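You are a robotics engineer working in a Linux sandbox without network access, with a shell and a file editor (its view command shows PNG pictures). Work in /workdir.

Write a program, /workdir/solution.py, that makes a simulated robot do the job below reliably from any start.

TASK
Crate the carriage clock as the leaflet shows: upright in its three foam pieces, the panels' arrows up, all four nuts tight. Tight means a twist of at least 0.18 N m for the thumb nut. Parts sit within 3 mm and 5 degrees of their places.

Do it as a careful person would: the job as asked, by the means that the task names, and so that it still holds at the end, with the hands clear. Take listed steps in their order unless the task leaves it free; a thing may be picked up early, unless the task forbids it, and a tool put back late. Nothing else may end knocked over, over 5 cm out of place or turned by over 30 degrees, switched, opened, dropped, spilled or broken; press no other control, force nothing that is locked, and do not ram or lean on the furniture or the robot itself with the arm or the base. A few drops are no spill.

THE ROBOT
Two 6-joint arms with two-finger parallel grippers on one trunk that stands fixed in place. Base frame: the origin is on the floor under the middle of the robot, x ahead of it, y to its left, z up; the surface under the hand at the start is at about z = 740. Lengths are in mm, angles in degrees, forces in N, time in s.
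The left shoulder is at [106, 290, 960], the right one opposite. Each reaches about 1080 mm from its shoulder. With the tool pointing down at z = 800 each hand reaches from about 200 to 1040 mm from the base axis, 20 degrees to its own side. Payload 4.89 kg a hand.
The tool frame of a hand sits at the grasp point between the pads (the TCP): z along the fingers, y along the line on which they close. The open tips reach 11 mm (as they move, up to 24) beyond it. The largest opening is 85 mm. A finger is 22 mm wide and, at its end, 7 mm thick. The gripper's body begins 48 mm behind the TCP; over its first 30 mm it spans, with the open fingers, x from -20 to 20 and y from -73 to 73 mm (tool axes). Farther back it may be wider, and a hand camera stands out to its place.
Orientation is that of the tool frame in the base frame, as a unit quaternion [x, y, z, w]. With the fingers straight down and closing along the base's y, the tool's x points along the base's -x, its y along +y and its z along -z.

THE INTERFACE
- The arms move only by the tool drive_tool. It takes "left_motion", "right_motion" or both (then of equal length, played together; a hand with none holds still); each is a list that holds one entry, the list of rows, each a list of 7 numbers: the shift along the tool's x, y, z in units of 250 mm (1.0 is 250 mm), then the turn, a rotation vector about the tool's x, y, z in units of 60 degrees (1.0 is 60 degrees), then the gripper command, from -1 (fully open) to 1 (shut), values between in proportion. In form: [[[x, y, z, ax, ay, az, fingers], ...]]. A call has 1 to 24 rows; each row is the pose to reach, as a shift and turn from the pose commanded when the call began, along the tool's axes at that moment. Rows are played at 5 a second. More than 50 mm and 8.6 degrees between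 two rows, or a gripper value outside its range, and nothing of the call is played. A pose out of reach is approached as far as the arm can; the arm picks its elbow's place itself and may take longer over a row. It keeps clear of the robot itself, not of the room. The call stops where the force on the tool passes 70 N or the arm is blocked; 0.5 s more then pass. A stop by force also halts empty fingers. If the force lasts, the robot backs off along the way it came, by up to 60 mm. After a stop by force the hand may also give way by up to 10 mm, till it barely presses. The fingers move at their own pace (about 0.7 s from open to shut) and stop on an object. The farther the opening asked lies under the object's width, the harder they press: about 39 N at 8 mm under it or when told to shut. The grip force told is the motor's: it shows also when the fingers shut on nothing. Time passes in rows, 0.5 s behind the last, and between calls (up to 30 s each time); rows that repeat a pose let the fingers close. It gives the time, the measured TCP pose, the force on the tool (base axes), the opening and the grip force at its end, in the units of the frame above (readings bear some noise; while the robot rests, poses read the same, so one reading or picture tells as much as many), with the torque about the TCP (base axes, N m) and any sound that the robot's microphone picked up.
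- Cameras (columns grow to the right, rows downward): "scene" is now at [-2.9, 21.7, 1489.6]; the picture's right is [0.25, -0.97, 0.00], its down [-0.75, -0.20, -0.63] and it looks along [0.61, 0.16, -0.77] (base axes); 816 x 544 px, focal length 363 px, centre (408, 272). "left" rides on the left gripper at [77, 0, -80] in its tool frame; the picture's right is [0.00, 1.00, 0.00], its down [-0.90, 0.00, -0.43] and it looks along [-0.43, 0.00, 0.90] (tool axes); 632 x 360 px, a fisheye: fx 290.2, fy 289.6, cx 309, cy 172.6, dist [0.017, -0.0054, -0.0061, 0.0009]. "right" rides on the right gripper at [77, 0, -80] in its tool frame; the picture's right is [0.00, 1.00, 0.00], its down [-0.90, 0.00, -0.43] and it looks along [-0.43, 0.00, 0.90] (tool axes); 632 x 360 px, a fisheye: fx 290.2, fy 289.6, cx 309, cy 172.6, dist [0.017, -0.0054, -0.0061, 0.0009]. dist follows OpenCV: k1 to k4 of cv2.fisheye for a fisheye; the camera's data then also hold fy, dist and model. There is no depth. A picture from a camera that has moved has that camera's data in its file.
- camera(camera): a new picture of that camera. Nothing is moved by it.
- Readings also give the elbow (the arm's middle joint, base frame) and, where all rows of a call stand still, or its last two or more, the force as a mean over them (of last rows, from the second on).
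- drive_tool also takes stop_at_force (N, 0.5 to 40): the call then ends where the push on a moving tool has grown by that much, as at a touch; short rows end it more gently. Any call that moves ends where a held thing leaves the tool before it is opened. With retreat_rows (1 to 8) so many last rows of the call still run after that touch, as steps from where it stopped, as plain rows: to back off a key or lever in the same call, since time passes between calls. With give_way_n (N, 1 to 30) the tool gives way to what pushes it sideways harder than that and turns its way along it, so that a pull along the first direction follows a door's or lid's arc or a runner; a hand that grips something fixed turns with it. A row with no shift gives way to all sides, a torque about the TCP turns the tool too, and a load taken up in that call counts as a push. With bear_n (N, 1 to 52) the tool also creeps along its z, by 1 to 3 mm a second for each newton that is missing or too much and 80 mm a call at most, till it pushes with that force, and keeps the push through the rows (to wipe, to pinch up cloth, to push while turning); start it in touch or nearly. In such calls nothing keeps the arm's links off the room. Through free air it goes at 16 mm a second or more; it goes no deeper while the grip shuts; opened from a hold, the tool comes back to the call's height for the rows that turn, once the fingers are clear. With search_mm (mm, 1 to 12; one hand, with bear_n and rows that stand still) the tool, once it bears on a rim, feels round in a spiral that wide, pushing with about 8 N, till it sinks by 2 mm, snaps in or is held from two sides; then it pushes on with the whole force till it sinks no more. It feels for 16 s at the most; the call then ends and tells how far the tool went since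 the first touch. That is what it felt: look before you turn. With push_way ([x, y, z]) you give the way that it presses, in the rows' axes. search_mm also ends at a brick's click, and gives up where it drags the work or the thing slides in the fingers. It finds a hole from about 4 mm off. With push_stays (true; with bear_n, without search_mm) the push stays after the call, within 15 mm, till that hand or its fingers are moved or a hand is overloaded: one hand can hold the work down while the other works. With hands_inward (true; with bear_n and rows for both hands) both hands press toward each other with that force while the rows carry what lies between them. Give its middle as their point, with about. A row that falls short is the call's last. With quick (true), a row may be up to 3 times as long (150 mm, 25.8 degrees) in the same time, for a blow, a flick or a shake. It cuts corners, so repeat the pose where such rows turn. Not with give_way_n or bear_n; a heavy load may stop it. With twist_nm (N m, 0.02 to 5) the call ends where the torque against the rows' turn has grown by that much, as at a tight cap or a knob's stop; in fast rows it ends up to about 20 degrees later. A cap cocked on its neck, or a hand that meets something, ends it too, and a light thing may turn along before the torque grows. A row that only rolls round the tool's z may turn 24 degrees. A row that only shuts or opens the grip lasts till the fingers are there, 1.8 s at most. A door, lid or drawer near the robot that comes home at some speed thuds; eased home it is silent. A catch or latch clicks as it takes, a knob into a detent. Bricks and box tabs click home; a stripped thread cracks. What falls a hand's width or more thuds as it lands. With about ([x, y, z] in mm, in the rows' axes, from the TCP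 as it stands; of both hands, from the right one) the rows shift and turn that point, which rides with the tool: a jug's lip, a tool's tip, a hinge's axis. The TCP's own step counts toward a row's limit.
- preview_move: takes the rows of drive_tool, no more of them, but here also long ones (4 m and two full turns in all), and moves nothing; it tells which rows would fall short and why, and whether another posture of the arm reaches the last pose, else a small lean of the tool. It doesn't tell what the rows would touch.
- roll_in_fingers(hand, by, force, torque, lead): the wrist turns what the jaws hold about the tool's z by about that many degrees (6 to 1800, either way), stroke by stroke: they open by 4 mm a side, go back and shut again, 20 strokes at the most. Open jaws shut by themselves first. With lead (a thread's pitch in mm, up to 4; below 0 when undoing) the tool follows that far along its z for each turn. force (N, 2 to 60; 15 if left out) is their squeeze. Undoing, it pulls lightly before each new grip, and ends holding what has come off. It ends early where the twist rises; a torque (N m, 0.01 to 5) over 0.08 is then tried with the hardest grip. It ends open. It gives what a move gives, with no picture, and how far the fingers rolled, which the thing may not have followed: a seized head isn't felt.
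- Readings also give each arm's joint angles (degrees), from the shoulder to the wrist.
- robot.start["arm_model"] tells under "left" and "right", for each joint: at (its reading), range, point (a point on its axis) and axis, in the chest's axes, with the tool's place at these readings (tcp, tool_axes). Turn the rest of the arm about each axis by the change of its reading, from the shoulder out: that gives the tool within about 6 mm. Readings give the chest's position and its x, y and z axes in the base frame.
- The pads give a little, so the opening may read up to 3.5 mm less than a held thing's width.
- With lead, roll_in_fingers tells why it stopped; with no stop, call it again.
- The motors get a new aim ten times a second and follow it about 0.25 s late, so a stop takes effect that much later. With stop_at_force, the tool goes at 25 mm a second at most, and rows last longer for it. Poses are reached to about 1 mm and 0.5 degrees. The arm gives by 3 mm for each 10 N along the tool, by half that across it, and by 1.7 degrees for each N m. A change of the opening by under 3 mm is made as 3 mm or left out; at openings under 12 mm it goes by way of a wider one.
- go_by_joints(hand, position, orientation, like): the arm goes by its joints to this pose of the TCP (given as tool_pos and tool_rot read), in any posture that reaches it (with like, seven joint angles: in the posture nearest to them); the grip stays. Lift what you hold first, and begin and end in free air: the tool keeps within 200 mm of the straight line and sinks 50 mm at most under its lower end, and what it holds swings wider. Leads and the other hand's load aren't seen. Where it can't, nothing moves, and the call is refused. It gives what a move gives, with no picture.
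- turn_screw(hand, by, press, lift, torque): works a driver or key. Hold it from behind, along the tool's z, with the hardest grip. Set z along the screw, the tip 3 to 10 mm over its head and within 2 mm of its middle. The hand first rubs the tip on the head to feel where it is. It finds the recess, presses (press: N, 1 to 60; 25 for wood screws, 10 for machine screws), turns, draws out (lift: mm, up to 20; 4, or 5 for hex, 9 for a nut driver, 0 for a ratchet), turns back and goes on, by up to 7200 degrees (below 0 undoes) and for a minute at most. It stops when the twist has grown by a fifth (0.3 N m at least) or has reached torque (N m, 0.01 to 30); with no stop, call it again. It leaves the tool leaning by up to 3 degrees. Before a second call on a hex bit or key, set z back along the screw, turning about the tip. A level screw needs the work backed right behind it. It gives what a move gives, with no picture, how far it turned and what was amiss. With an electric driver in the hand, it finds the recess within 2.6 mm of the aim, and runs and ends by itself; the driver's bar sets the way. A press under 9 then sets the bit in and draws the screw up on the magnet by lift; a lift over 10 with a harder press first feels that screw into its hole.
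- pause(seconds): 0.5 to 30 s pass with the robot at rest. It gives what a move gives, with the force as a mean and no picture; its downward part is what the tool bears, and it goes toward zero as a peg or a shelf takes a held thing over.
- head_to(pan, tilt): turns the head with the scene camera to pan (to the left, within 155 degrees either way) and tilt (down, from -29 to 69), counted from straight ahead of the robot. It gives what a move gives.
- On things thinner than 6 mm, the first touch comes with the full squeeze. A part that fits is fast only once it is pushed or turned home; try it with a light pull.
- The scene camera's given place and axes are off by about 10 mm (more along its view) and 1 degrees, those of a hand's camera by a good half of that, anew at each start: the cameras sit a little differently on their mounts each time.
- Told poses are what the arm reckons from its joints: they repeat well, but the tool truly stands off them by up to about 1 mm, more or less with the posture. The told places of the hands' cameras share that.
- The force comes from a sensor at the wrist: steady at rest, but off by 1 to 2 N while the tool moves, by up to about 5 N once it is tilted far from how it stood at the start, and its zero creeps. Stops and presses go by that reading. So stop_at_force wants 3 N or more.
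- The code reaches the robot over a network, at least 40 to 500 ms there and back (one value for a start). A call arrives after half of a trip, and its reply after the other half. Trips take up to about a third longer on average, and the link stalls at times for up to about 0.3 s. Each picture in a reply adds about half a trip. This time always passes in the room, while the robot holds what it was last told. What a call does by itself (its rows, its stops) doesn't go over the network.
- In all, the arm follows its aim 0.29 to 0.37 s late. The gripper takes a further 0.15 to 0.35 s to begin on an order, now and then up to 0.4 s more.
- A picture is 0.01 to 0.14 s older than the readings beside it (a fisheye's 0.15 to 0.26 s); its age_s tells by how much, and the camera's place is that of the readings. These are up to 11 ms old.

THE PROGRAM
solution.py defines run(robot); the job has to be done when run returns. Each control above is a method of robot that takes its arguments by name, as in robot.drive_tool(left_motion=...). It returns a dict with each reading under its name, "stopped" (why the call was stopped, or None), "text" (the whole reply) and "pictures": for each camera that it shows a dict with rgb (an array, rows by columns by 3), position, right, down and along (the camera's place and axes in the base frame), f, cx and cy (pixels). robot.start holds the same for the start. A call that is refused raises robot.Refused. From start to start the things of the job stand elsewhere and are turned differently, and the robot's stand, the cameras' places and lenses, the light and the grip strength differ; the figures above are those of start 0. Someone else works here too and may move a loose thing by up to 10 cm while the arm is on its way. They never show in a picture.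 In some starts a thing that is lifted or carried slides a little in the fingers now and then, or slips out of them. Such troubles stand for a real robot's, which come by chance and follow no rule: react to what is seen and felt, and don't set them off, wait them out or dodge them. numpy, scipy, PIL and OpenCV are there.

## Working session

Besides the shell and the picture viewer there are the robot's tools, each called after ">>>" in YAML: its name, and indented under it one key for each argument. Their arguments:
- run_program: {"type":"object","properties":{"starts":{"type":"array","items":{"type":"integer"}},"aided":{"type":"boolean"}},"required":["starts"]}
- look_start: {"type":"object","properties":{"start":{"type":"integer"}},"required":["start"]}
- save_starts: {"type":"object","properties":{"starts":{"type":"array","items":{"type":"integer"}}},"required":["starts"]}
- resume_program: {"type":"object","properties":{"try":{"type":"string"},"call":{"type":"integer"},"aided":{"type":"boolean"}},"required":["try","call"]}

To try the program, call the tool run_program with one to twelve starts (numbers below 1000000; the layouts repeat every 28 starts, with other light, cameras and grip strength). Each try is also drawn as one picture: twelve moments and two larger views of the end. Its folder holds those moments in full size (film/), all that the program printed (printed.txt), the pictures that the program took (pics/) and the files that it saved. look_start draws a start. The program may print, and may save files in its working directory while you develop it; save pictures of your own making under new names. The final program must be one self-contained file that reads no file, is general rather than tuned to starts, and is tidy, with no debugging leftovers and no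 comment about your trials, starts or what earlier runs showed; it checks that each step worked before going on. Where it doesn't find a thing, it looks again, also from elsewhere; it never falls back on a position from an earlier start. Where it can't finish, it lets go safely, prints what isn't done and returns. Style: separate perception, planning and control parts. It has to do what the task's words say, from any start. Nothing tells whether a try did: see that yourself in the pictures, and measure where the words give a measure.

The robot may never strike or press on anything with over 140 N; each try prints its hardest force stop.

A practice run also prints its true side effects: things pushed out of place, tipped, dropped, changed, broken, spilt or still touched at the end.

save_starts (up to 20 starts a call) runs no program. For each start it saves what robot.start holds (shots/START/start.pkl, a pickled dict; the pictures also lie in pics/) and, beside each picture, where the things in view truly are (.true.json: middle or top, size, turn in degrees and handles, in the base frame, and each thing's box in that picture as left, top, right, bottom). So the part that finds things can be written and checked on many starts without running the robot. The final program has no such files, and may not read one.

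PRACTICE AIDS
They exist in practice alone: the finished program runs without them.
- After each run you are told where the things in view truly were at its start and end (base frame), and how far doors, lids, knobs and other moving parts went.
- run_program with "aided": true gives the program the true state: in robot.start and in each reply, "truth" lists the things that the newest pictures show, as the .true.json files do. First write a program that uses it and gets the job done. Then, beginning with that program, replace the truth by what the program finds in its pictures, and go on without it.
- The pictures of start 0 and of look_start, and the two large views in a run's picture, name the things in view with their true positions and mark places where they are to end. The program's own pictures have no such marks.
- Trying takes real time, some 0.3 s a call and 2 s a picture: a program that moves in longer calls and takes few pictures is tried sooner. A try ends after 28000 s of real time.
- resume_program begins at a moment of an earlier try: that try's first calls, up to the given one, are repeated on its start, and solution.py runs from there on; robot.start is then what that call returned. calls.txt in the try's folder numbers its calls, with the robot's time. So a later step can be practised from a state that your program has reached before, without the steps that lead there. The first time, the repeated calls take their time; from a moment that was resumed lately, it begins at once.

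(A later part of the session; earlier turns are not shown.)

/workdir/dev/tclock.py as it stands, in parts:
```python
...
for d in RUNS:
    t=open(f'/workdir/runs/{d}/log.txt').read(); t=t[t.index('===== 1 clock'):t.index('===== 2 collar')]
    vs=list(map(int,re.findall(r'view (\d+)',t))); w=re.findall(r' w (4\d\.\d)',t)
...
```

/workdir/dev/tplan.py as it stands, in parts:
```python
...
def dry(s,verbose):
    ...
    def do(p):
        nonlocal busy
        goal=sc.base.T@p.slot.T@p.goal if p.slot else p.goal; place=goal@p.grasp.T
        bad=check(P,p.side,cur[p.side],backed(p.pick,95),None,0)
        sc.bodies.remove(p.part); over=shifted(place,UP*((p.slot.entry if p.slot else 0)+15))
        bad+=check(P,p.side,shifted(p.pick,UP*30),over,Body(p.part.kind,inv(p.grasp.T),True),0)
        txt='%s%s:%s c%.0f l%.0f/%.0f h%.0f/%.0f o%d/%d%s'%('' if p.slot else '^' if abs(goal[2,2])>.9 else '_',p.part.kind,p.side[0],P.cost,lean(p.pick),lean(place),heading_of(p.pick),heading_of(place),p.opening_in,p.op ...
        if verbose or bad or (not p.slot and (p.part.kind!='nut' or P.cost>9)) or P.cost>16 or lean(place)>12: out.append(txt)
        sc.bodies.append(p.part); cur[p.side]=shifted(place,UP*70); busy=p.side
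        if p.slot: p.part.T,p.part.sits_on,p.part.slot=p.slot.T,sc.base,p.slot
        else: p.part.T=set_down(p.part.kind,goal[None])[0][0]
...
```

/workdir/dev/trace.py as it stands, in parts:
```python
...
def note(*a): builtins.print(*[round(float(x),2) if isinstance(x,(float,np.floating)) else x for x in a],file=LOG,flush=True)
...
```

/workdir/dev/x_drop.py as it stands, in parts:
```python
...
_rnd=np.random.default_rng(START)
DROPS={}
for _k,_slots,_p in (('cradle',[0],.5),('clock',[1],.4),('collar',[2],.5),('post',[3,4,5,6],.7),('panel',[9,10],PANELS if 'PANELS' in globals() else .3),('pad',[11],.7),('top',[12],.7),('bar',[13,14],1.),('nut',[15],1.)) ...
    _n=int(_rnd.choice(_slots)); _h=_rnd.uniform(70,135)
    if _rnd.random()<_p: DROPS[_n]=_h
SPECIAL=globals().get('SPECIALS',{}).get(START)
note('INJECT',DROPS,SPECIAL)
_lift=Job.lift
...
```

```bash
cd /workdir; sed -i "s/if verbose or bad or/txt+=' SHALLOW'*bool(p.grasp.cost>=4)\n        if verbose or bad or 'SHAL' in txt or/" dev/tplan.py; (dev/py dev/tplan.py $(seq 0 2 27) > /tmp/p0.txt 2>&1 & dev/py dev/tplan.py $(seq 1 2 27) > /tmp/p1.txt 2>&1; wait); cat /tmp/p0.txt /tmp/p1.txt | sort -n | cut -c1-330
```

```text
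0 19s [575 219] ^post:r c14 l55/50 h98/30 o48/48 | ^nut:l c4 l15/15 h-5/15 o44/44 | ^nut:l c4 l15/15 h28/15 o44/44
1 19s [574  94] ^post:r c13 l23/60 h89/-0 o48/48 IK2 | post:r c3 l0/0 h-83/-0 o48/48 IK2 | ^nut:l c4 l15/15 h5/0 o44/44 | ^nut:l c4 l15/15 h-58/-0 o44/44
2 16s [574  44] ^post:l c13 l50/40 h1/-0 o48/48 | ^nut:l c4 l15/15 h-66/-15 o44/44
3 37s [674 144] ^post:l c12 l40/50 h76/-0 o48/48 | ^post:l c12 l50/40 h-74/-0 o48/48 | ^nut:l c5 l15/15 h-58/-0 o44/44 | ^nut:l c14 l45/45 h32/30 o44/44
4 17s [570 203] ^post:l c12 l50/40 h83/-30 o48/48 | ^post:r c12 l49/40 h71/-0 o48/48 | ^nut:l c4 l15/15 h4/0 o44/44 | ^nut:l c5 l15/15 h-62/-0 o44/44
5 12s [574 194] ^nut:l c4 l15/15 h-4/-30 o44/44
6 12s [724  44] ^post:l c11 l37/30 h77/-0 o48/48 | ^nut:l c4 l15/15 h-12/-15 o44/44
7 18s [677   3] ^post:r c13 l40/50 h-120/30 o48/48 | ^nut:l c4 l15/15 h-3/0 o44/44
8 23s [566   4] ^post:r c11 l41/40 h21/-30 o48/48 | ^post:r c13 l40/50 h-44/-30 o38/48 | ^nut:l c4 l15/15 h2/0 o44/44
9 12s [574  94] ^nut:l c4 l15/15 h0/0 o44/44
10 28s [524 145] _post:r c20 l16/0 h-84/-0 o38/48 | ^post:l c11 l50/40 h-96/30 o48/48 | ^post:r c14 l30/60 h-0/-30 o48/48 | ^nut:l c4 l15/15 h-13/-15 o44/44 | ^nut:l c7 l15/15 h-59/-0 o44/44
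11 13s [624  44] ^post:l c12 l35/30 h92/-0 o38/48 | ^nut:l c4 l15/15 h5/0 o44/44
12 13s [624  44] ^nut:l c3 l15/15 h0/0 o44/44 | ^nut:l c3 l15/15 h-11/0 o44/44 | ^nut:l c4 l15/15 h-55/-0 o44/44
13 12s [674 144] 
14 16s [724  94] _post:r c22 l29/15 h74/-30 o48/48 | ^post:r c10 l50/40 h-30/-60 o48/48 | ^post:r c14 l45/60 h76/-30 o48/48 | panel:r c15 l20/20 h82/90 o22/22 | ^nut:l c3 l15/15 h9/-15 o44/44
15 12s [623  44] ^post:r c5 l9/10 h84/0 o38/48 | ^nut:l c4 l15/15 h-15/0 o44/44
16 11s [624  -5] ^post:r c6 l22/10 h-51/-0 o38/48 | ^nut:r c4 l15/15 h0/0 o44/44
17 11s [672  64] ^nut:l c3 l15/15 h-1/-15 o44/44 | ^nut:l c4 l15/15 h10/-15 o44/44
18 10s [624  93] ^nut:l c3 l15/15 h-2/-0 o44/44
19 15s [674 144] ^post:l c12 l40/50 h-98/0 o48/48 | ^nut:l c3 l15/15 h12/-15 o44/44 | ^nut:l c4 l15/15 h-60/-30 o44/44
20 11s [624  93] ^nut:l c5 l15/15 h-65/-15 o44/44
21 11s [574  45] ^post:l c12 l2/50 h-83/0 o48/48 | ^nut:l c4 l15/15 h15/0 o44/44
22 13s [528  59] ^nut:l c4 l15/15 h5/0 o44/44
23 21s [524 143] ^post:r c14 l39/60 h5/-30 o48/48 | ^nut:l c4 l15/15 h2/-0 o44/44 | ^nut:l c8 l30/30 h82/-15 o44/44
24 9s [576   0] ^nut:r c4 l15/15 h15/0 o44/44
25 15s [568 173] ^post:r c20 l44/30 h68/-0 o48/48 | ^nut:l c4 l15/15 h3/-0 o44/44
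26 15s [574 144] ^post:l c13 l30/60 h42/-0 o48/48 | ^nut:l c4 l15/15 h3/0 o44/44 | ^nut:l c4 l15/15 h-15/-0 o35/44
27 14s [524 194] ^nut:l c4 l15/15 h3/0 o44/44 | ^nut:l c4 l15/15 h6/-0 o44/44
```

```bash
cd /workdir; grep -H "^END" runs/019_*/log.txt runs/022_*/log.txt | sed 's/runs\///; s/\/log.txt//'; for d in runs/022_*; do echo $d $(stat -c '%y' $d/v001.pkl | cut -c1-19) $(stat -c '%y' $d/state_end.pkl | cut -c1-19); done; nproc; free -m; df -h /workdir | tail -1; du -sh runs
```

```text
019_start56:END t 2078.8 real 3975
019_start57:END t 2046.8 real 4038
019_start58:END t 2108.1 real 3591
019_start59:END t 1964.5 real 3735
019_start60:END t 2009.2 real 3881
019_start61:END t 1813.5 real 3927
019_start63:END t 1957.3 real 3429
019_start64:END t 1907.0 real 3152
019_start65:END t 1923.5 real 3998
019_start66:END t 2238.6 real 3832
019_start69:END t 1942.1 real 3615
019_start70:END t 2168.5 real 4485
022_start74:END t 1780.0 real 6091
022_start79:END t 513.2 real 1512
022_start82:END t 1992.0 real 6987
022_start83:END t 1837.5 real 6150
022_start86:END t 1863.5 real 6935
runs/022_start74 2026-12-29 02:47:46 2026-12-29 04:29:09
runs/022_start79 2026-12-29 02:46:53 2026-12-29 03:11:57
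runs/022_start82 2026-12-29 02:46:54 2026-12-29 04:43:13
runs/022_start83 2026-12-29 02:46:52 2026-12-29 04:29:13
runs/022_start86 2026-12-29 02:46:53 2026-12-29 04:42:20
2
               total        used        free      shared  buff/cache   available
Mem:            3984         356        3327          13         530        3628
Swap:              0           0           0
/dev/vda        252G  4.8G   77G   6% /
3.1G	runs
```

```bash
cd /workdir; python3 - <<'E'
s=open('dev/x_drop.py').read()
s=s.replace("    if _rnd.random()<_p: DROPS[_n]=_h\n","    if _rnd.random()<globals().get('CHANCE',{}).get(_k,_p): DROPS[_n]=_h\n").replace("PANELS if 'PANELS' in globals() else .3",".3")
s=s.replace("note('INJECT'","if SPECIAL: DROPS={n:h for n,h in DROPS.items() if n>2}\nnote('INJECT'")
open('dev/x_drop.py','w').write(s)
E
cat > /tmp/x.py <<'E'
SPECIALS={96:'cradle',101:'clock',106:'collar'}; CHANCE=dict(cradle=1,clock=1,collar=1)
E
cat dev/x_drop.py >> /tmp/x.py; dev/mk 3 "" /tmp/x.py; cp -r src /tmp/src_023
```

```text
built 2679 lines
```

>>> run_program:
  starts: [96,101,106,107,108,111]

```text
start 96: the program ran to its end; ended at 1048 s after 510 calls; force stops 0; side effects: none; picture: runs/023_start96/film.png
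truly, at the start (base frame, mm): crate base middle [625.0, 45.0, 826.0], turned -90.0 degrees; foam cradle middle [550.0, 251.0, 757.0], turned -93.0 degrees; foam collar middle [775.0, 464.0, 767.0], turned -5.0 degrees; foam pad middle [552.0, 413.0, 750.0], turned -98.0 degrees; carriage clock middle [668.0, 267.0, 778.0], turned 160.0 degrees; corner post middle [471.0, -136.0, 803.0], turned -86.0 degrees; side panel middle [495.0, -352.0, 800.0], turned -88.0 degrees; corner post middle [476.0, -204.0, 803.0], turned 4.0 degrees; side panel middle [535.0, -350.0, 800.0], turned -88.0 degrees; corner post middle [544.0, -199.0, 803.0], turned 94.0 degrees; side panel middle [575.0, -349.0, 800.0], turned -88.0 degrees; corner post middle [535.0, -76.0, 795.0], turned -72.0 degrees; side panel middle [615.0, -348.0, 800.0], turned -88.0 degrees; crate top middle [743.0, -316.0, 750.0], turned -90.0 degrees; clamp bar middle [612.0, -152.0, 746.0], turned -90.0 degrees; clamp bar middle [688.0, -140.0, 746.0], turned -90.0 degrees
truly, at the end (base frame, mm): crate base middle [625.0, 45.0, 826.0], turned -90.0 degrees; foam cradle middle [634.0, 36.0, 783.0], turned -90.0 degrees; foam collar middle [775.0, 464.0, 767.0], turned -5.0 degrees; foam pad middle [552.0, 413.0, 750.0], turned -98.0 degrees; carriage clock middle [643.0, 35.0, 818.0], turned -90.0 degrees; corner post middle [471.0, -136.0, 803.0], turned -86.0 degrees; side panel middle [495.0, -352.0, 800.0], turned -88.0 degrees; corner post middle [476.0, -204.0, 803.0], turned 4.0 degrees; side panel middle [535.0, -350.0, 800.0], turned -88.0 degrees; corner post middle [544.0, -199.0, 803.0], turned 94.0 degrees; side panel middle [575.0, -349.0, 800.0], turned -88.0 degrees; corner post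 middle [535.0, -76.0, 795.0], turned -72.0 degrees; side panel middle [615.0, -348.0, 800.0], turned -88.0 degrees; crate top middle [743.0, -316.0, 750.0], turned -90.0 degrees; clamp bar middle [612.0, -152.0, 746.0], turned -90.0 degrees; clamp bar middle [688.0, -140.0, 746.0], turned -90.0 degrees
clock: the clock does not sit right
clock: the clock did not go in
Stopped: the clock could not be put in.
Not done: clock, collar, post, post, post, post, panel, panel, panel, panel, pad, top, bar, bar, nut, nut, nut, nut

start 101: the program ran to its end; ended at 549 s after 243 calls; force stops 0; side effects: none; picture: runs/023_start101/film.png
truly, at the start (base frame, mm): crate base middle [673.0, 65.0, 826.0], turned -95.0 degrees; foam cradle middle [588.0, 260.0, 757.0], turned -101.0 degrees; foam collar middle [798.0, 464.0, 767.0], turned -177.0 degrees; foam pad middle [607.0, 417.0, 750.0], turned -86.0 degrees; carriage clock middle [712.0, 242.0, 778.0], turned 89.0 degrees; corner post middle [613.0, -74.0, 795.0], turned 12.0 degrees; side panel middle [527.0, -345.0, 800.0], turned -96.0 degrees; corner post middle [555.0, -191.0, 803.0], turned 150.0 degrees; side panel middle [567.0, -349.0, 800.0], turned -96.0 degrees; corner post middle [718.0, -301.0, 795.0], turned 3.0 degrees; side panel middle [607.0, -353.0, 800.0], turned -96.0 degrees; corner post middle [626.0, -171.0, 803.0], turned 15.0 degrees; side panel middle [647.0, -357.0, 800.0], turned -96.0 degrees; crate top middle [864.0, -318.0, 750.0], turned 96.0 degrees; clamp bar middle [688.0, -152.0, 746.0], turned -88.0 degrees; clamp bar middle [737.0, -138.0, 746.0], turned -91.0 degrees
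truly, at the end (base frame, mm): crate base middle [673.0, 65.0, 826.0], turned -95.0 degrees; foam cradle middle [673.0, 66.0, 783.0], turned -95.0 degrees; foam collar middle [673.0, 65.0, 827.0], turned 174.0 degrees; foam pad middle [607.0, 417.0, 750.0], turned -86.0 degrees; carriage clock middle [674.0, 65.0, 816.0], turned -95.0 degrees; corner post middle [613.0, -74.0, 795.0], turned 12.0 degrees; side panel middle [527.0, -345.0, 800.0], turned -96.0 degrees; corner post middle [555.0, -191.0, 803.0], turned 150.0 degrees; side panel middle [567.0, -349.0, 800.0], turned -96.0 degrees; corner post middle [718.0, -301.0, 795.0], turned 3.0 degrees; side panel middle [607.0, -353.0, 800.0], turned -96.0 degrees; corner post middle [626.0, -171.0, 803.0], turned 15.0 degrees; side panel middle [647.0, -357.0, 800.0], turned -96.0 degrees; crate top middle [864.0, -318.0, 750.0], turned 96.0 degrees; clamp bar middle [688.0, -152.0, 746.0], turned -88.0 degrees; clamp bar middle [737.0, -138.0, 746.0], turned -91.0 degrees
cradle: the cradle is not where it was
clock: the clock does not sit right
Stopped: dev stop.
Not done: post, post, post, post, panel, panel, panel, panel, pad, top, bar, bar, nut, nut, nut, nut

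start 106: the program ran to its end; ended at 604 s after 284 calls; force stops 0; side effects: none; picture: runs/023_start106/film.png
truly, at the start (base frame, mm): crate base middle [530.0, 60.0, 826.0], turned -92.0 degrees; foam cradle middle [445.0, 267.0, 757.0], turned -106.0 degrees; foam collar middle [612.0, 465.0, 767.0], turned 87.0 degrees; foam pad middle [440.0, 458.0, 750.0], turned -37.0 degrees; carriage clock middle [643.0, 309.0, 778.0], turned -134.0 degrees; corner post middle [389.0, -108.0, 803.0], turned -85.0 degrees; side panel middle [364.0, -360.0, 800.0], turned -92.0 degrees; corner post middle [363.0, -41.0, 795.0], turned -175.0 degrees; side panel middle [404.0, -361.0, 800.0], turned -92.0 degrees; corner post middle [451.0, -235.0, 795.0], turned -48.0 degrees; side panel middle [444.0, -362.0, 800.0], turned -92.0 degrees; corner post middle [649.0, -204.0, 795.0], turned 103.0 degrees; side panel middle [484.0, -363.0, 800.0], turned -92.0 degrees; crate top middle [637.0, -335.0, 750.0], turned -86.0 degrees; clamp bar middle [530.0, -140.0, 746.0], turned -90.0 degrees; clamp bar middle [575.0, -139.0, 746.0], turned -88.0 degrees
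truly, at the end (base frame, mm): crate base middle [530.0, 60.0, 826.0], turned -92.0 degrees; foam cradle middle [529.0, 61.0, 783.0], turned -92.0 degrees; foam collar middle [529.0, 61.0, 827.0], turned 178.0 degrees; foam pad middle [440.0, 458.0, 750.0], turned -37.0 degrees; carriage clock middle [529.0, 62.0, 816.0], turned -92.0 degrees; corner post middle [389.0, -108.0, 803.0], turned -85.0 degrees; side panel middle [364.0, -360.0, 800.0], turned -92.0 degrees; corner post middle [363.0, -41.0, 795.0], turned -175.0 degrees; side panel middle [404.0, -361.0, 800.0], turned -92.0 degrees; corner post middle [451.0, -235.0, 795.0], turned -48.0 degrees; side panel middle [444.0, -362.0, 800.0], turned -92.0 degrees; corner post middle [649.0, -204.0, 795.0], turned 103.0 degrees; side panel middle [484.0, -363.0, 800.0], turned -92.0 degrees; crate top middle [637.0, -335.0, 750.0], turned -86.0 degrees; clamp bar middle [530.0, -140.0, 746.0], turned -90.0 degrees; clamp bar middle [575.0, -139.0, 746.0], turned -88.0 degrees
cradle: the cradle left the fingers
cradle: the cradle left the fingers
Stopped: dev stop.
Not done: post, post, post, post, panel, panel, panel, panel, pad, top, bar, bar, nut, nut, nut, nut

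start 107: the program ran to its end; ended at 433 s after 199 calls; force stops 0; side effects: none; picture: runs/023_start107/film.png
truly, at the start (base frame, mm): crate base middle [525.0, 145.0, 826.0], turned -90.0 degrees; foam cradle middle [495.0, 341.0, 757.0], turned -83.0 degrees; foam collar middle [654.0, 543.0, 767.0], turned -29.0 degrees; foam pad middle [436.0, 497.0, 750.0], turned -173.0 degrees; carriage clock middle [650.0, 406.0, 778.0], turned 98.0 degrees; corner post middle [394.0, 78.0, 755.0], turned 177.0 degrees; side panel middle [435.0, -258.0, 800.0], turned -92.0 degrees; corner post middle [363.0, -154.0, 795.0], turned 176.0 degrees; side panel middle [475.0, -260.0, 800.0], turned -92.0 degrees; corner post middle [542.0, -151.0, 760.0], turned 88.0 degrees; side panel middle [515.0, -261.0, 800.0], turned -92.0 degrees; corner post middle [442.0, -43.0, 803.0], turned -8.0 degrees; side panel middle [559.0, -267.0, 800.0], turned -92.0 degrees; crate top middle [713.0, -201.0, 750.0], turned 83.0 degrees; clamp bar middle [537.0, -49.0, 746.0], turned -89.0 degrees; clamp bar middle [588.0, -40.0, 746.0], turned -90.0 degrees
truly, at the end (base frame, mm): crate base middle [525.0, 145.0, 826.0], turned -90.0 degrees; foam cradle middle [525.0, 145.0, 783.0], turned -90.0 degrees; foam collar middle [525.0, 145.0, 827.0], turned 0.0 degrees; foam pad middle [436.0, 497.0, 750.0], turned -173.0 degrees; carriage clock middle [525.0, 145.0, 816.0], turned -90.0 degrees; corner post middle [394.0, 78.0, 755.0], turned 177.0 degrees; side panel middle [435.0, -258.0, 800.0], turned -92.0 degrees; corner post middle [363.0, -154.0, 795.0], turned 176.0 degrees; side panel middle [475.0, -260.0, 800.0], turned -92.0 degrees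; corner post middle [542.0, -151.0, 760.0], turned 88.0 degrees; side panel middle [515.0, -261.0, 800.0], turned -92.0 degrees; corner post middle [442.0, -43.0, 803.0], turned -8.0 degrees; side panel middle [559.0, -267.0, 800.0], turned -92.0 degrees; crate top middle [713.0, -201.0, 750.0], turned 83.0 degrees; clamp bar middle [537.0, -49.0, 746.0], turned -89.0 degrees; clamp bar middle [588.0, -40.0, 746.0], turned -90.0 degrees
cradle: the cradle left the fingers
clock: the clock left the fingers
Stopped: dev stop.
Not done: post, post, post, post, panel, panel, panel, panel, pad, top, bar, bar, nut, nut, nut, nut

start 108: the program ran to its end; ended at 752 s after 420 calls; force stops 0; side effects: none; picture: runs/023_start108/film.png
truly, at the start (base frame, mm): crate base middle [577.0, 0.0, 826.0], turned -87.0 degrees; foam cradle middle [486.0, 184.0, 757.0], turned -97.0 degrees; foam collar middle [711.0, 341.0, 767.0], turned -143.0 degrees; foam pad middle [532.0, 382.0, 750.0], turned 10.0 degrees; carriage clock middle [635.0, 201.0, 778.0], turned -85.0 degrees; corner post middle [534.0, -269.0, 803.0], turned -56.0 degrees; side panel middle [416.0, -419.0, 800.0], turned -91.0 degrees; corner post middle [476.0, -263.0, 803.0], turned 15.0 degrees; side panel middle [456.0, -419.0, 800.0], turned -91.0 degrees; corner post middle [399.0, -269.0, 795.0], turned 90.0 degrees; side panel middle [496.0, -419.0, 800.0], turned -91.0 degrees; corner post middle [528.0, -185.0, 803.0], turned 176.0 degrees; side panel middle [536.0, -420.0, 800.0], turned -91.0 degrees; crate top middle [739.0, -377.0, 750.0], turned -87.0 degrees; clamp bar middle [585.0, -203.0, 746.0], turned -88.0 degrees; clamp bar middle [638.0, -190.0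, 746.0], turned -90.0 degrees
truly, at the end (base frame, mm): crate base middle [577.0, 0.0, 826.0], turned -87.0 degrees; foam cradle middle [578.0, 0.0, 783.0], turned -87.0 degrees; foam collar middle [576.0, 0.0, 827.0], turned 94.0 degrees; foam pad middle [532.0, 382.0, 750.0], turned 10.0 degrees; carriage clock middle [578.0, -1.0, 816.0], turned -86.0 degrees; corner post middle [534.0, -269.0, 803.0], turned -56.0 degrees; side panel middle [416.0, -419.0, 800.0], turned -91.0 degrees; corner post middle [476.0, -263.0, 803.0], turned 15.0 degrees; side panel middle [456.0, -419.0, 800.0], turned -91.0 degrees; corner post middle [399.0, -269.0, 795.0], turned 90.0 degrees; side panel middle [496.0, -419.0, 800.0], turned -91.0 degrees; corner post middle [528.0, -185.0, 803.0], turned 176.0 degrees; side panel middle [536.0, -420.0, 800.0], turned -91.0 degrees; crate top middle [739.0, -377.0, 750.0], turned -87.0 degrees; clamp bar middle [585.0, -203.0, 746.0], turned -88.0 degrees; clamp bar middle [638.0, -190.0, 746.0], turned -90.0 degrees
cradle: the cradle left the fingers
clock: the clock left the fingers
Stopped: dev stop.
Not done: post, post, post, post, panel, panel, panel, panel, pad, top, bar, bar, nut, nut, nut, nut

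start 111: the program ran to its end; ended at 348 s after 175 calls; force stops 0; side effects: none; picture: runs/023_start111/film.png
truly, at the start (base frame, mm): crate base middle [525.0, 195.0, 826.0], turned -90.0 degrees; foam cradle middle [444.0, 383.0, 757.0], turned -97.0 degrees; foam collar middle [702.0, 556.0, 767.0], turned 139.0 degrees; foam pad middle [417.0, 600.0, 750.0], turned 56.0 degrees; carriage clock middle [583.0, 334.0, 778.0], turned 92.0 degrees; corner post middle [350.0, -30.0, 795.0], turned -97.0 degrees; side panel middle [364.0, -215.0, 800.0], turned -92.0 degrees; corner post middle [405.0, 63.0, 795.0], turned -67.0 degrees; side panel middle [404.0, -217.0, 800.0], turned -92.0 degrees; corner post middle [472.0, -48.0, 803.0], turned 90.0 degrees; side panel middle [444.0, -218.0, 800.0], turned -92.0 degrees; corner post middle [581.0, -162.0, 795.0], turned 64.0 degrees; side panel middle [484.0, -220.0, 800.0], turned -92.0 degrees; crate top middle [727.0, -161.0, 750.0], turned 109.0 degrees; clamp bar middle [537.0, 8.0, 746.0], turned -94.0 degrees; clamp bar middle [591.0, -7.0, 746.0], turned -90.0 degrees
truly, at the end (base frame, mm): crate base middle [525.0, 195.0, 826.0], turned -90.0 degrees; foam cradle middle [524.0, 195.0, 783.0], turned -90.0 degrees; foam collar middle [525.0, 195.0, 827.0], turned -90.0 degrees; foam pad middle [417.0, 600.0, 750.0], turned 56.0 degrees; carriage clock middle [525.0, 194.0, 816.0], turned -90.0 degrees; corner post middle [350.0, -30.0, 795.0], turned -97.0 degrees; side panel middle [364.0, -215.0, 800.0], turned -92.0 degrees; corner post middle [405.0, 63.0, 795.0], turned -67.0 degrees; side panel middle [404.0, -217.0, 800.0], turned -92.0 degrees; corner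 post middle [472.0, -48.0, 803.0], turned 90.0 degrees; side panel middle [444.0, -218.0, 800.0], turned -92.0 degrees; corner post middle [581.0, -162.0, 795.0], turned 64.0 degrees; side panel middle [484.0, -220.0, 800.0], turned -92.0 degrees; crate top middle [727.0, -161.0, 750.0], turned 109.0 degrees; clamp bar middle [537.0, 8.0, 746.0], turned -94.0 degrees; clamp bar middle [591.0, -7.0, 746.0], turned -90.0 degrees
cradle: the cradle left the fingers
clock: the clock left the fingers
Stopped: dev stop.
Not done: post, post, post, post, panel, panel, panel, panel, pad, top, bar, bar, nut, nut, nut, nut
```

```bash
cd /workdir; grep -H -E "PRINT|^END" runs/023_*/log.txt | sed 's/runs\///; s/\/log.txt//' | cut -c1-130
```

```text
023_start101:PRINT cradle: the cradle is not where it was
023_start101:PRINT clock: the clock does not sit right
023_start101:PRINT clock: the clock does not sit right
023_start101:PRINT Stopped: dev stop.
023_start101:PRINT Not done: post, post, post, post, panel, panel, panel, panel, pad, top, bar, bar, nut, nut, nut, nut
023_start101:END t 549.3 real 1126
023_start106:PRINT cradle: the cradle left the fingers
023_start106:PRINT cradle: the cradle left the fingers
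023_start106:PRINT cradle: the cradle left the fingers
023_start106:PRINT cradle: the cradle does not sit right
023_start106:PRINT collar: the collar does not sit right
023_start106:PRINT Stopped: dev stop.
023_start106:PRINT Not done: post, post, post, post, panel, panel, panel, panel, pad, top, bar, bar, nut, nut, nut, nut
023_start106:END t 603.7 real 1253
023_start107:PRINT injected drop cradle 112
023_start107:PRINT cradle: the cradle left the fingers
023_start107:PRINT injected drop clock 103
023_start107:PRINT clock: the clock left the fingers
023_start107:PRINT injected drop collar 101
023_start107:PRINT collar: the collar left the fingers
023_start107:PRINT collar: the collar left the fingers
023_start107:PRINT Stopped: dev stop.
023_start107:PRINT Not done: post, post, post, post, panel, panel, panel, panel, pad, top, bar, bar, nut, nut, nut, nut
023_start107:END t 433.4 real 859
023_start108:PRINT injected drop cradle 125
023_start108:PRINT cradle: the cradle left the fingers
023_start108:PRINT injected drop clock 77
023_start108:PRINT clock: the clock left the fingers
023_start108:PRINT clock: the clock is not where it was
023_start108:PRINT clock: the clock is not where it was
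023_start108:PRINT clock: the clock left the fingers
023_start108:PRINT clock: the clock is not where it was
023_start108:PRINT clock: the clock is not where it was
023_start108:PRINT injected drop collar 85
023_start108:PRINT collar: the collar left the fingers
023_start108:PRINT collar: the collar does not sit right
023_start108:PRINT collar: the collar left the fingers
023_start108:PRINT Stopped: dev stop.
023_start108:PRINT Not done: post, post, post, post, panel, panel, panel, panel, pad, top, bar, bar, nut, nut, nut, nut
023_start108:END t 751.7 real 1531
023_start111:PRINT injected drop cradle 80
023_start111:PRINT cradle: the cradle left the fingers
023_start111:PRINT injected drop clock 103
023_start111:PRINT clock: the clock left the fingers
023_start111:PRINT injected drop collar 121
023_start111:PRINT collar: the collar left the fingers
023_start111:PRINT Stopped: dev stop.
023_start111:PRINT Not done: post, post, post, post, panel, panel, panel, panel, pad, top, bar, bar, nut, nut, nut, nut
023_start111:END t 347.6 real 718
023_start96:PRINT clock: the clock does not sit right
023_start96:PRINT clock: the clock did not go in
023_start96:PRINT clock: the clock does not sit right
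023_start96:PRINT clock: the clock did not go in
023_start96:PRINT clock: the clock did not go in
023_start96:PRINT clock: the clock did not go in
023_start96:PRINT clock: the clock lies otherwise than planned
023_start96:PRINT clock: the clock is not where it was
023_start96:PRINT clock: the clock is not where it was
023_start96:PRINT clock: the clock is not where it was
023_start96:PRINT clock: the clock is not where it was
023_start96:PRINT Stopped: the clock could not be put in.
023_start96:PRINT Not done: clock, collar, post, post, post, post, panel, panel, panel, panel, pad, top, bar, bar, nut, nut, nut, 
023_start96:END t 1048.2 real 2314
```

```bash
cd /workdir; W=190 dev/lg 023 96 "===== 1 clock" | sed 's/ c\[[^]]*\]//' | head -120
```

```text
===== 1 clock call 56 t 106.5 real 257
== plan clock left slot [667 266 777] tilt 0 lean 0 heading -110 open 68 68 cost 2.7
   #57 drive l  5 t 109.1 [624.4 41.8 945.8] F[0.1 -0.3 -0.4] w 67.9 0.0   e[-0.2 0.1 -0.3] a0.2
   #58 drive l  18 t 113.4 [625.3 267.3 945.8] F[0.5 -0.4 -0.1] w 67.9 0.1   e[0.7 0.7 -0.2] a0.2
   #59 drive l  5 t 115.2 [667.3 266.3 892.8] F[-0.1 -0.1 0.4] w 67.9 0.0   e[-0.2 -0.3 -0.1] a0.2
  view 32 l
  track clock [0.74] [ 0.38 -0.71 -0.02 -0.03  0.01  0.23]
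   #61 drive l saf=4.0 2 t 118.2 [667.8 267.0 840.5] F[0.0 -0.1 0.2] w 67.9 0.0   e[0.4 -0.3 0.6] a0.3
  view 33 l
  track clock [0.71] [-0.05  0.81 -0.08 -0.01 -0.   -0.48]
   #63 drive l saf=4.0 9 t 121.4 [667.1 266.3 797.6] F[0.0 0.4 0.1] w 67.5 0.1   e[-0.0 -0.2 -0.2] a0.2
  short [-0.18  0.02  0.22 -0.17  0.02 -0.18]
   #64 drive l  2 t 123.6 [666.8 266.5 797.6] F[0.3 -0.5 0.3] w 47.9 31.6   e[-0.3 0.2 0.0] a0.3
   #65 drive l saf=7.0 5 t 129.3 [666.6 267.0 922.9] F[0.2 0.0 -3.3] w 47.9 31.7   e[-0.2 0.5 -0.4] a0.1
  view 34 l
  load clock [0.63 0.53 0.46 0.43] [ 0.31 -0.09 -0.    0.   -0.   -0.  ]
   #67 drive l  5 t 131.4 [624.9 267.2 985.1] F[0.3 0.1 -3.6] w 47.9 31.5   e[0.3 0.2 -0.1] a0.0
   #68 drive l  19 t 135.9 [624.3 41.6 991.6] F[-0.1 0.5 -3.4] w 47.9 31.8   e[-0.9 -0.1 -0.3] a0.4
  view 35 l
  load clock [0.66 0.54 0.32 0.44] [ 0.23  0.06  0.   -0.   -0.    0.  ]
  crate [0.72] 584 [ 0.06 -0.52 -0.31 -0.08  0.02  0.07]
  off 1.1 [   0.61    0.05 -122.76]
   #70 drive l saf=5 4 t 141.9 [625.3 42.4 869.4] F[0.0 -0.2 -2.8] w 47.9 31.6   e[0.4 0.7 0.6] a0.2
  view 36 l
  load clock [0.51 0.37 0.25 0.29] [ 0.05  0.04  0.    0.   -0.    0.  ]
  crate [0.72] 595 [-0.07  0.29 -0.21 -0.14 -0.   -0.11]
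  off 1.01 [ 0.05 -0.69 -0.47]
   #72 drive l saf=4.0 13 t 146.2 [625.2 41.9 835.7] F[0.1 -0.2 -2.5] w 47.9 31.3 r13 (left hand): TOUCH  
  height -0.23
   #73 drive l  2 t 148.0 [625.2 41.9 835.7] F[0.0 -0.2 0.3] w 68.2 0.1   e[0.0 0.0 0.0] a0.0
   #74 drive l  11 t 150.9 [625.1 41.7 895.3] F[0.6 0.2 -0.3] w 68.2 0.0   e[-0.1 -0.2 -0.4] a0.0
  view 37 l
   #76 drive l  11 t 154.0 [579.8 44.7 946.3] F[0.3 0.5 -0.3] w 68.2 0.1   e[-0.0 0.2 0.3] a0.6
   #77 drive l saf=5 1 t 155.4 [579.8 44.9 929.5] F[0.3 -0.2 0.3] w 68.2 0.1   e[-0.0 0.4 -0.4] a0.5
  view 38 l
  crate [0.69] 1796 [ 0.12  0.25 -0.68 -0.03 -0.11  0.  ]
  track clock [0.64] [ 3.8   0.22 -0.37 -0.03 -3.3  -0.2 ]
  seated clock 0.6 False [ 3.09 -0.37 -0.   -0.    0.    0.3 ] [0.3]
   #79 drive l  9 t 158.2 [624.8 44.7 1009.6] F[0.0 0.4 -0.4] w 68.2 0.1   e[0.2 0.1 -0.4] a0.5
  view 39 l
   #81 drive l  14 t 162.0 [616.8 94.0 1000.3] F[0.0 -0.2 -0.2] w 68.2 0.1   e[0.8 0.2 0.3] a0.2
  view 40 l
   #83 drive l  9 t 164.7 [555.8 102.2 1020.0] F[0.0 0.1 0.2] w 68.2 0.1   e[0.1 -0.2 0.0] a0.5
  view 41 l
   #85 drive l  9 t 167.4 [584.3 44.7 969.1] F[-0.9 0.5 0.5] w 68.2 0.0   e[-0.3 0.1 -0.9] a0.5
  view 42 l
   #87 drive l  9 t 170.1 [556.0 -12.6 1019.8] F[0.3 0.7 -0.2] w 68.2 0.0   e[0.3 0.7 -0.2] a0.2
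  view 43 l
   #89 drive l  9 t 172.8 [615.4 -5.3 1000.2] F[-0.3 -0.2 -0.3] w 68.2 0.1   e[-0.6 -0.6 0.2] a0.7
  view 44 l
  crate [0.65] 7715 [ 0.03 -0.25 -0.32 -0.08 -0.09 -0.02]
  track clock [0.63] [-0.05 -0.5   0.14 -0.43  0.08 -0.01]
  seated clock 0.63 False [ 3.18 -0.33  0.   -0.    0.    0.38] [0.4]
SETBACK check the clock does not sit right
PRINT clock: the clock does not sit right
   #91 drive l  14 t 177.0 [624.4 44.5 1010.7] F[0.1 0.1 0.0] w 68.2 0.1   e[0.1 -0.0 0.7] a0.6
  view 45 l
   #93 drive l  14 t 180.7 [615.8 93.9 1000.3] F[-0.1 -0.5 -0.1] w 68.2 0.1   e[0.0 0.2 0.3] a0.3
  view 46 l
   #95 drive l  9 t 183.4 [554.9 102.8 1019.3] F[0.5 0.2 -0.2] w 68.2 0.0   e[-0.6 0.4 -0.7] a0.4
  view 47 l
   #97 drive l  9 t 186.1 [584.7 44.0 970.6] F[0.1 0.6 0.7] w 68.2 0.0   e[0.2 -0.5 0.6] a0.2
  view 48 l
   #99 drive l  9 t 188.8 [555.5 -13.6 1019.7] F[0.4 -0.2 -0.4] w 68.2 0.0   e[-0.0 -0.3 -0.3] a0.2
  view 49 l
   #101 drive l  9 t 191.6 [615.9 -3.9 999.9] F[-0.2 -0.6 -0.1] w 68.2 0.1   e[0.1 0.8 -0.1] a0.5
  view 50 l
  crate [0.64] 5389 [-0.02 -0.16 -0.16 -0.07 -0.09  0.01]
FOUND lacking {} low []
===== 1 clock call 102 t 191.6 real 426
== plan clock left slot [625  42 815] tilt 4 lean 0 heading 1 open 68 68 cost 1.38
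   #103 drive l  15 t 198.9 [619.7 38.0 947.6] F[-0.3 -0.4 0.2] w 68.2 0.0   e[0.4 -0.0 -0.1] a0.5
   #104 drive l saf=5 1 t 200.2 [619.1 37.8 931.0] F[-0.4 0.0 0.9] w 68.2 0.0   e[-0.2 -0.2 0.0] a0.2
  view 51 l
  track clock [0.56 0.49 0.45] [ 0.28 -0.79 -1.09 -1.09 -0.23 -0.  ]
   #106 drive l saf=4.0 2 t 203.4 [622.1 39.5 877.4] F[-0.1 0.4 1.1] w 68.2 0.0   e[-1.0 -0.7 0.3] a0.4
  view 52 l
  track clock [0.57 0.46 0.4] [-2.73  1.73 -1.04  0.53  2.5  -0.06]
   #108 drive l saf=4.0 9 t 206.8 [626.0 42.1 833.6] F[0.2 -0.2 0.9] w 68.2 0.0   e[0.4 0.3 -0.4] a0.2
  short [-0.34  0.3   0.48 -0.   -0.09  0.13]
   #109 drive l  2 t 209.2 [625.7 42.0 834.4] F[-0.2 -0.1 0.9] w 47.9 31.2   e[-0.3 -0.1 0.8] a0.4
   #110 drive l saf=7.0 6 t 216.1 [625.8 42.4 987.4] F[0.0 0.5 -3.2] w 47.9 31.7   e[0.1 0.4 0.1] a0.1
  view 53 l
  load clock [0.51 0.46 0.39 0.36 0.12 0.07 0.34 0.34] [-1.03  0.02 -0.   -0.    0.   -0.  ]
   #112 drive l  5 t 218.1 [623.1 41.4 992.2] F[0.4 0.3 -2.8] w 47.9 31.1   e[-0.5 -0.3 0.5] a0.2
  view 54 l
  load clock [0.52 0.41 0.35 0.31] [-0.04  0.01  0.    0.    0.   -0.  ]
  crate [0.69] 622 [-0.17 -0.24 -0.16 -0.12  0.    0.09]
  off 0.75 [   0.31    0.32 -123.47]
   #114 drive l saf=5 5 t 224.2 [623.6 40.9 868.7] F[0.1 0.1 -3.1] w 47.9 31.8   e[0.2 -0.8 -0.0] a0.3
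  view 55 l
  load clock [0.52 0.36 0.31 0.26] [ 0.04  0.01 -0.   -0.    0.   -0.  ]
  crate [0.74] 625 [-0.18  0.44 -0.37 -0.14 -0.03 -0.09]
  off 1.4 [ 0.33  1.06 -0.17]
   #116 drive l saf=4.0 13 t 226.8 [623.8 42.4 853.3] F[0.1 -0.4 -3.1] w 47.9 31.3 r7 (left hand): TOUCH  
  height 17.77
   #117 drive l saf=4.0 7 t 227.9 [623.8 42.7 852.0] F[0.3 0.2 -3.3] w 47.9 31.9 r1 (left hand): TOUCH  
  height 16.47
  view 56 l
  load clock [0.37 0.27 0.06 0.16 0.14 0.14 0.11 0.21] [-0.31 -0.01 -0.    0.   -0.   -0.  ]
   #119 drive l saf=4.0 7 t 230.2 [623.4 40.5 851.9] F[0.4 0.0 -2.4] w 47.9 31.1 r7 (left hand): TOUCH  
   #120 drive l saf=4.0 4 t 231.6 [624.0 39.6 851.4] F[0.4 0.0 -2.9] w 47.9 31.2 r4 (left hand): TOUCH  
  peck 4.4
   #121 drive l saf=4.0 7 t 233.6 [625.4 41.5 851.5] F[0.7 0.1 -2.4] w 47.9 31.3 r7 (left hand): TOUCH  
  peck 4.5
   #122 drive l saf=4.0 7 t 235.5 [621.7 40.9 852.0] F[0.2 0.0 -2.4] w 47.9 31.6 r6 (left hand): TOUCH  
  peck 5.0
   #123 drive l saf=4.0 8 t 237.8 [625.5 43.0 850.9] F[0.2 -0.1 -2.9] w 47.9 31.5 r8 (left hand): TOUCH  
  peck 3.9
   #124 drive l saf=4.0 7 t 239.6 [622.8 42.7 851.7] F[0.5 -0.5 -2.6] w 47.9 31.8 r6 (left hand): TOUCH  
  peck 4.7
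   #125 drive l saf=4.0 7 t 241.5 [624.0 43.4 850.9] F[0.1 0.4 -3.0] w 47.9 31.8 r7 (left hand): TOUCH  
  peck 3.9
   #126 drive l saf=4.0 8 t 243.8 [624.9 39.9 850.8] F[0.5 0.7 -3.3] w 47.9 31.2 r8 (left hand): TOUCH  
  peck 3.8
   #127 drive l saf=4.0 7 t 245.9 [623.2 39.0 850.4] F[0.5 0.0 -3.2] w 47.9 30.9 r7 (left hand): TOUCH  
  peck 3.4
   #128 drive l saf=4.0 7 t 248.0 [626.1 42.6 850.4] F[0.1 -0.1 -2.5] w 47.9 31.0 r7 (left hand): TOUCH  
  peck 3.41
   #129 drive l saf=4.0 7 t 250.1 [621.6 41.7 850.8] F[-0.3 0.3 -2.8] w 47.9 31.5 r7 (left hand): TOUCH  
```

```bash
cd /workdir; W=170 dev/lg 023 96 "===== 1 clock call 102" | sed 's/ c\[[^]]*\]//' | grep -v -E "^  view|peck|#.*TOUCH  *$" | grep -v "^   #" | sed -n 12,130p
```

```text
  off 1.4 [ 0.33  1.06 -0.17]
  height 17.77
  height 16.47
  load clock [0.37 0.27 0.06 0.16 0.14 0.14 0.11 0.21] [-0.31 -0.01 -0.    0.   -0.   -0.  ]
  load clock [0.34 0.27 0.21 0.18 0.25 0.24 0.06 0.19] [-0.24 -0.03 -0.    0.    0.   -0.  ]
  crate [0.72] 605 [-0.02 -0.31 -0.14 -0.1  -0.01  0.11]
  off 1.5 [  -1.     -0.74 -123.15]
  load clock [0.33 0.28 0.19 0.17 0.13 0.2  0.1  0.26] [ 0.15 -0.05 -0.    0.    0.   -0.  ]
  crate [0.75] 625 [-0.08  0.25 -0.59 -0.16 -0.02 -0.04]
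  off 1.3 [ 0.99 -0.18 -0.7 ]
  height 14.1
  height 13.6
  load clock [0.29 0.23 0.1  0.13 0.14 0.19 0.21 0.02] [-0.35 -0.02 -0.    0.   -0.   -0.  ]
SETBACK insert the clock did not go in
PRINT clock: the clock did not go in
  crate [0.49 0.48 0.42] 4929 [ 0.41 -0.04  0.5  -0.04 -0.12 -0.05]
FOUND lacking {} low []
===== 1 clock call 171 t 334.3 real 763
== plan clock left bench [510. 230. 740.] [643  25 828] tilt 53 lean -30 heading -3 open 68 68 cost 10.12
  track clock [0.74] [-0.28  1.26 -0.27  0.22  0.71  0.33]
  track clock [0.66] [ 0.32  0.86 -0.88 -0.45 -0.34  0.04]
  short [ 0.12 -1.06  0.6  -0.18 -0.07  0.11]
  load clock [0.53 0.52 0.36 0.43] [-0.23  0.09  0.   -0.   -0.    0.  ]
  load clock [0.32 0.45 0.24 0.36 0.06 0.17 0.14 0.21] [ 1.52 -0.09 -0.91  0.38 -1.96 -0.39]
  stands [-0.03 -0.05 -0.32]
===== 1 clock call 187 t 392.7 real 871
== plan clock left slot [510 230 777] tilt 0 lean 0 heading -60 open 68 68 cost 2.61
  track clock [0.76] [ 0.92 -0.94 -0.65  0.01 -0.   -0.07]
  track clock [0.63] [-0.31  0.56  0.21 -0.01  0.   -0.63]
  short [-0.61  0.24 -0.17 -0.22 -0.15 -0.13]
  load clock [0.58 0.46 0.42 0.36] [-0.11 -0.08  0.    0.   -0.   -0.  ]
  load clock [0.61 0.54 0.34 0.44] [ 0.07  0.05  0.   -0.   -0.   -0.  ]
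  crate [0.63] 641 [-0.04 -0.15  0.19 -0.07 -0.03 -0.07]
  off 1.29 [   0.42    0.84 -123.87]
  load clock [0.48 0.41 0.27 0.32 0.3  0.34 0.22 0.31] [ 0.04  0.02  0.    0.   -0.   -0.  ]
  crate [0.56 0.45 0.49] 636 [ 0.11  0.34 -0.2  -0.14  0.    0.08]
  off 0.82 [ 0.41 -0.04 -0.57]
  height 21.47
  height 9.27
  height 10.67
  load clock [0.13 0.08 0.08 0.09 0.31 0.27 0.11 0.24] [-12.61   0.34  11.58  -0.04   1.71  -0.2 ]
  crate [0.5 0.48 0.41] 1756 [ 0.11 -0.04 -0.14  0.01 -0.13 -0.13]
  track clock [0.37 0.34 0.46] [ 8.55  4.34 15.86  1.59 -4.58  0.3 ]
  seated clock 0.29 True [-1.22  0.46  0.   -0.   -0.   -1.74] [0.2]
  crate [0.47 0.45 0.39] 7770 [ 0.02 -0.02  0.48  0.01 -0.14  0.06]
  track clock [0.24 0.44 0.39] [ 2.23 -1.52 20.61  0.93  1.51  3.44]
  seated clock 0.23 True [-0.46  1.68  0.   -0.   -0.   -3.14] [0.3]
SETBACK check the clock does not sit right
PRINT clock: the clock does not sit right
  crate [0.5 0.48 0.42] 5230 [-0.14 -0.05  0.77 -0.02 -0.08  0.01]
FOUND lacking {} low []
===== 1 clock call 233 t 474.6 real 1036
== plan clock left slot [623  41 837] tilt 2 lean 0 heading 0 open 68 68 cost 1.38
  track clock [0.67] [ 0.03 -0.3  -1.23 -0.56  0.09 -0.1 ]
  track clock [0.62] [-0.23 -0.51 -0.78 -1.17  0.03 -0.1 ]
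  short [-0.71 -0.6   0.38  0.   -0.37 -0.17]
  load clock [0.62 0.54 0.36 0.44] [-0.68 -0.04 -0.    0.    0.   -0.  ]
  load clock [0.63 0.54 0.41 0.43] [-0.06 -0.02 -0.    0.    0.   -0.  ]
  crate [0.63] 641 [-0.37 -0.01 -0.02 -0.11 -0.07  0.09]
  off 1.54 [   0.31    1.   -124.04]
  load clock [0.54 0.41 0.31 0.31] [-0.08  0.   -0.    0.   -0.   -0.  ]
  crate [0.58 0.56 0.23] 696 [ 0.2   0.2  -0.38 -0.12 -0.01 -0.03]
  off 1.03 [ 0.52 -0.21 -0.2 ]
  height 20.2
  height 20.2
  load clock [0.44 0.39 0.19 0.29 0.27 0.21 0.22 0.2 ] [-0.02 -0.05 -0.   -0.   -0.    0.  ]
  load clock [0.41 0.49 0.31 0.39 0.37 0.34 0.34 0.14] [ 0.85  0.13 -2.06 -0.29  0.26 -0.15]
  crate [0.62] 595 [ 0.27 -0.49  0.03 -0.06 -0.01  0.07]
  off 0.46 [  -0.     -0.05 -124.94]
  load clock [0.49 0.36 0.26 0.26 0.24 0.21 0.25 0.21] [-0.11 -0.   -0.    0.   -0.   -0.  ]
  crate [0.58 0.56 0.5] 616 [-0.04  0.65 -0.29 -0.1   0.   -0.08]
  off 0.58 [ 0.09  0.27 -0.76]
  height 21.46
  height 21.06
  load clock [0.47 0.4  0.27 0.3  0.28 0.16 0.22 0.22] [-0.09  0.04 -0.   -0.   -0.    0.  ]
  height 12.16
  height 13.26
  load clock [0.22 0.14 0.13 0.09 0.24 0.23 0.09 0.17] [-11.58   0.15  12.53  -0.01   0.96   0.14]
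SETBACK insert the clock did not go in
PRINT clock: the clock did not go in
  crate [0.49 0.49 0.43] 5003 [-0.06 -0.22  1.01  0.03 -0.11  0.04]
FOUND lacking {} low []
===== 1 clock call 303 t 618.3 real 1382
== plan clock left slot [622  40 837] tilt 6 lean 0 heading -1 open 68 68 cost 1.37
  track clock [0.59 0.42 0.55] [-1.04 -1.17 -1.22 -1.36  1.36  1.2 ]
  track clock [0.59 0.49 0.41] [-2.56  1.15 -0.72  0.13  2.17  0.33]
  short [ 0.66  0.5   0.47 -0.12  0.33  0.32]
  load clock [0.5  0.49 0.33 0.38 0.36 0.36 0.31 0.12] [-0.51  0.   -0.   -0.    0.    0.  ]
  load clock [0.47 0.49 0.31 0.39 0.37 0.35 0.26 0.15] [ 1.23 -0.03 -1.53 -0.49  0.66  0.04]
  crate [0.63] 618 [-0.1  -0.41  0.04 -0.06 -0.01 -0.06]
  off 1.46 [   0.74   -0.2  -125.58]
  load clock [0.53 0.39 0.23 0.3 ] [-0.08  0.02 -0.   -0.   -0.    0.  ]
  crate [0.55 0.53 0.48] 622 [-0.21  0.48 -0.31 -0.08 -0.   -0.04]
  off 1.02 [-0.33 -0.32 -0.73]
  height 20.93
  height 20.93
  load clock [0.46 0.38 0.19 0.24 0.22 0.17 0.2  0.13] [-0.07  0.08 -0.   -0.   -0.    0.  ]
  load clock [0.57 0.52 0.34 0.41] [-0.25 -0.01 -0.   -0.    0.    0.  ]
  crate [0.61] 647 [ 0.2  -0.65  0.02 -0.09 -0.03  0.05]
  off 0.99 [  -0.69   -0.34 -123.7 ]
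  load clock [0.46 0.37 0.26 0.27 0.25 0.25 0.19 0.21] [-0.17 -0.02 -0.   -0.   -0.    0.  ]
  crate [0.58] 612 [-0.08  0.69 -0.58 -0.12 -0.01  0.01]
  off 0.99 [ 0.67  0.42 -1.  ]
  height 20.6
  height 20.6
  load clock [0.47 0.36 0.24 0.26 0.24 0.21 0.19 0.24] [-0.11 -0.01 -0.    0.   -0.    0.  ]
SETBACK insert the clock did not go in
PRINT clock: the clock did not go in
  crate [0.48 0.47 0.4] 4869 [ 0.17 -0.3   1.06 -0.03 -0.09  0.06]
FOUND lacking {} low []
===== 1 clock call 369 t 758.0 real 1709
== plan clock left slot [622  38 837] tilt 6 lean 0 heading -1 open 68 68 cost 1.38
  track clock [0.59 0.48 0.55] [-1.11 -0.03 -1.7  -0.45  0.86  0.91]
  track clock [0.56 0.44 0.44] [-0.48  0.5  -1.   -0.72  0.51 -0.11]
  short [-0.44  0.61  0.54  0.05 -0.35 -0.18]
  load clock [0.5  0.45 0.3  0.36 0.34 0.34 0.1  0.21] [-0.92  0.03 -0.   -0.    0.    0.  ]
  load clock [0.49 0.5  0.36 0.39 0.37 0.11 0.26 0.35] [ 1.88 -0.03 -2.23 -0.43  1.19 -0.22]
  crate [0.63] 603 [-0.26 -0.06 -0.07 -0.1  -0.03 -0.03]
  off 2.79 [   1.54    0.47 -126.54]
```

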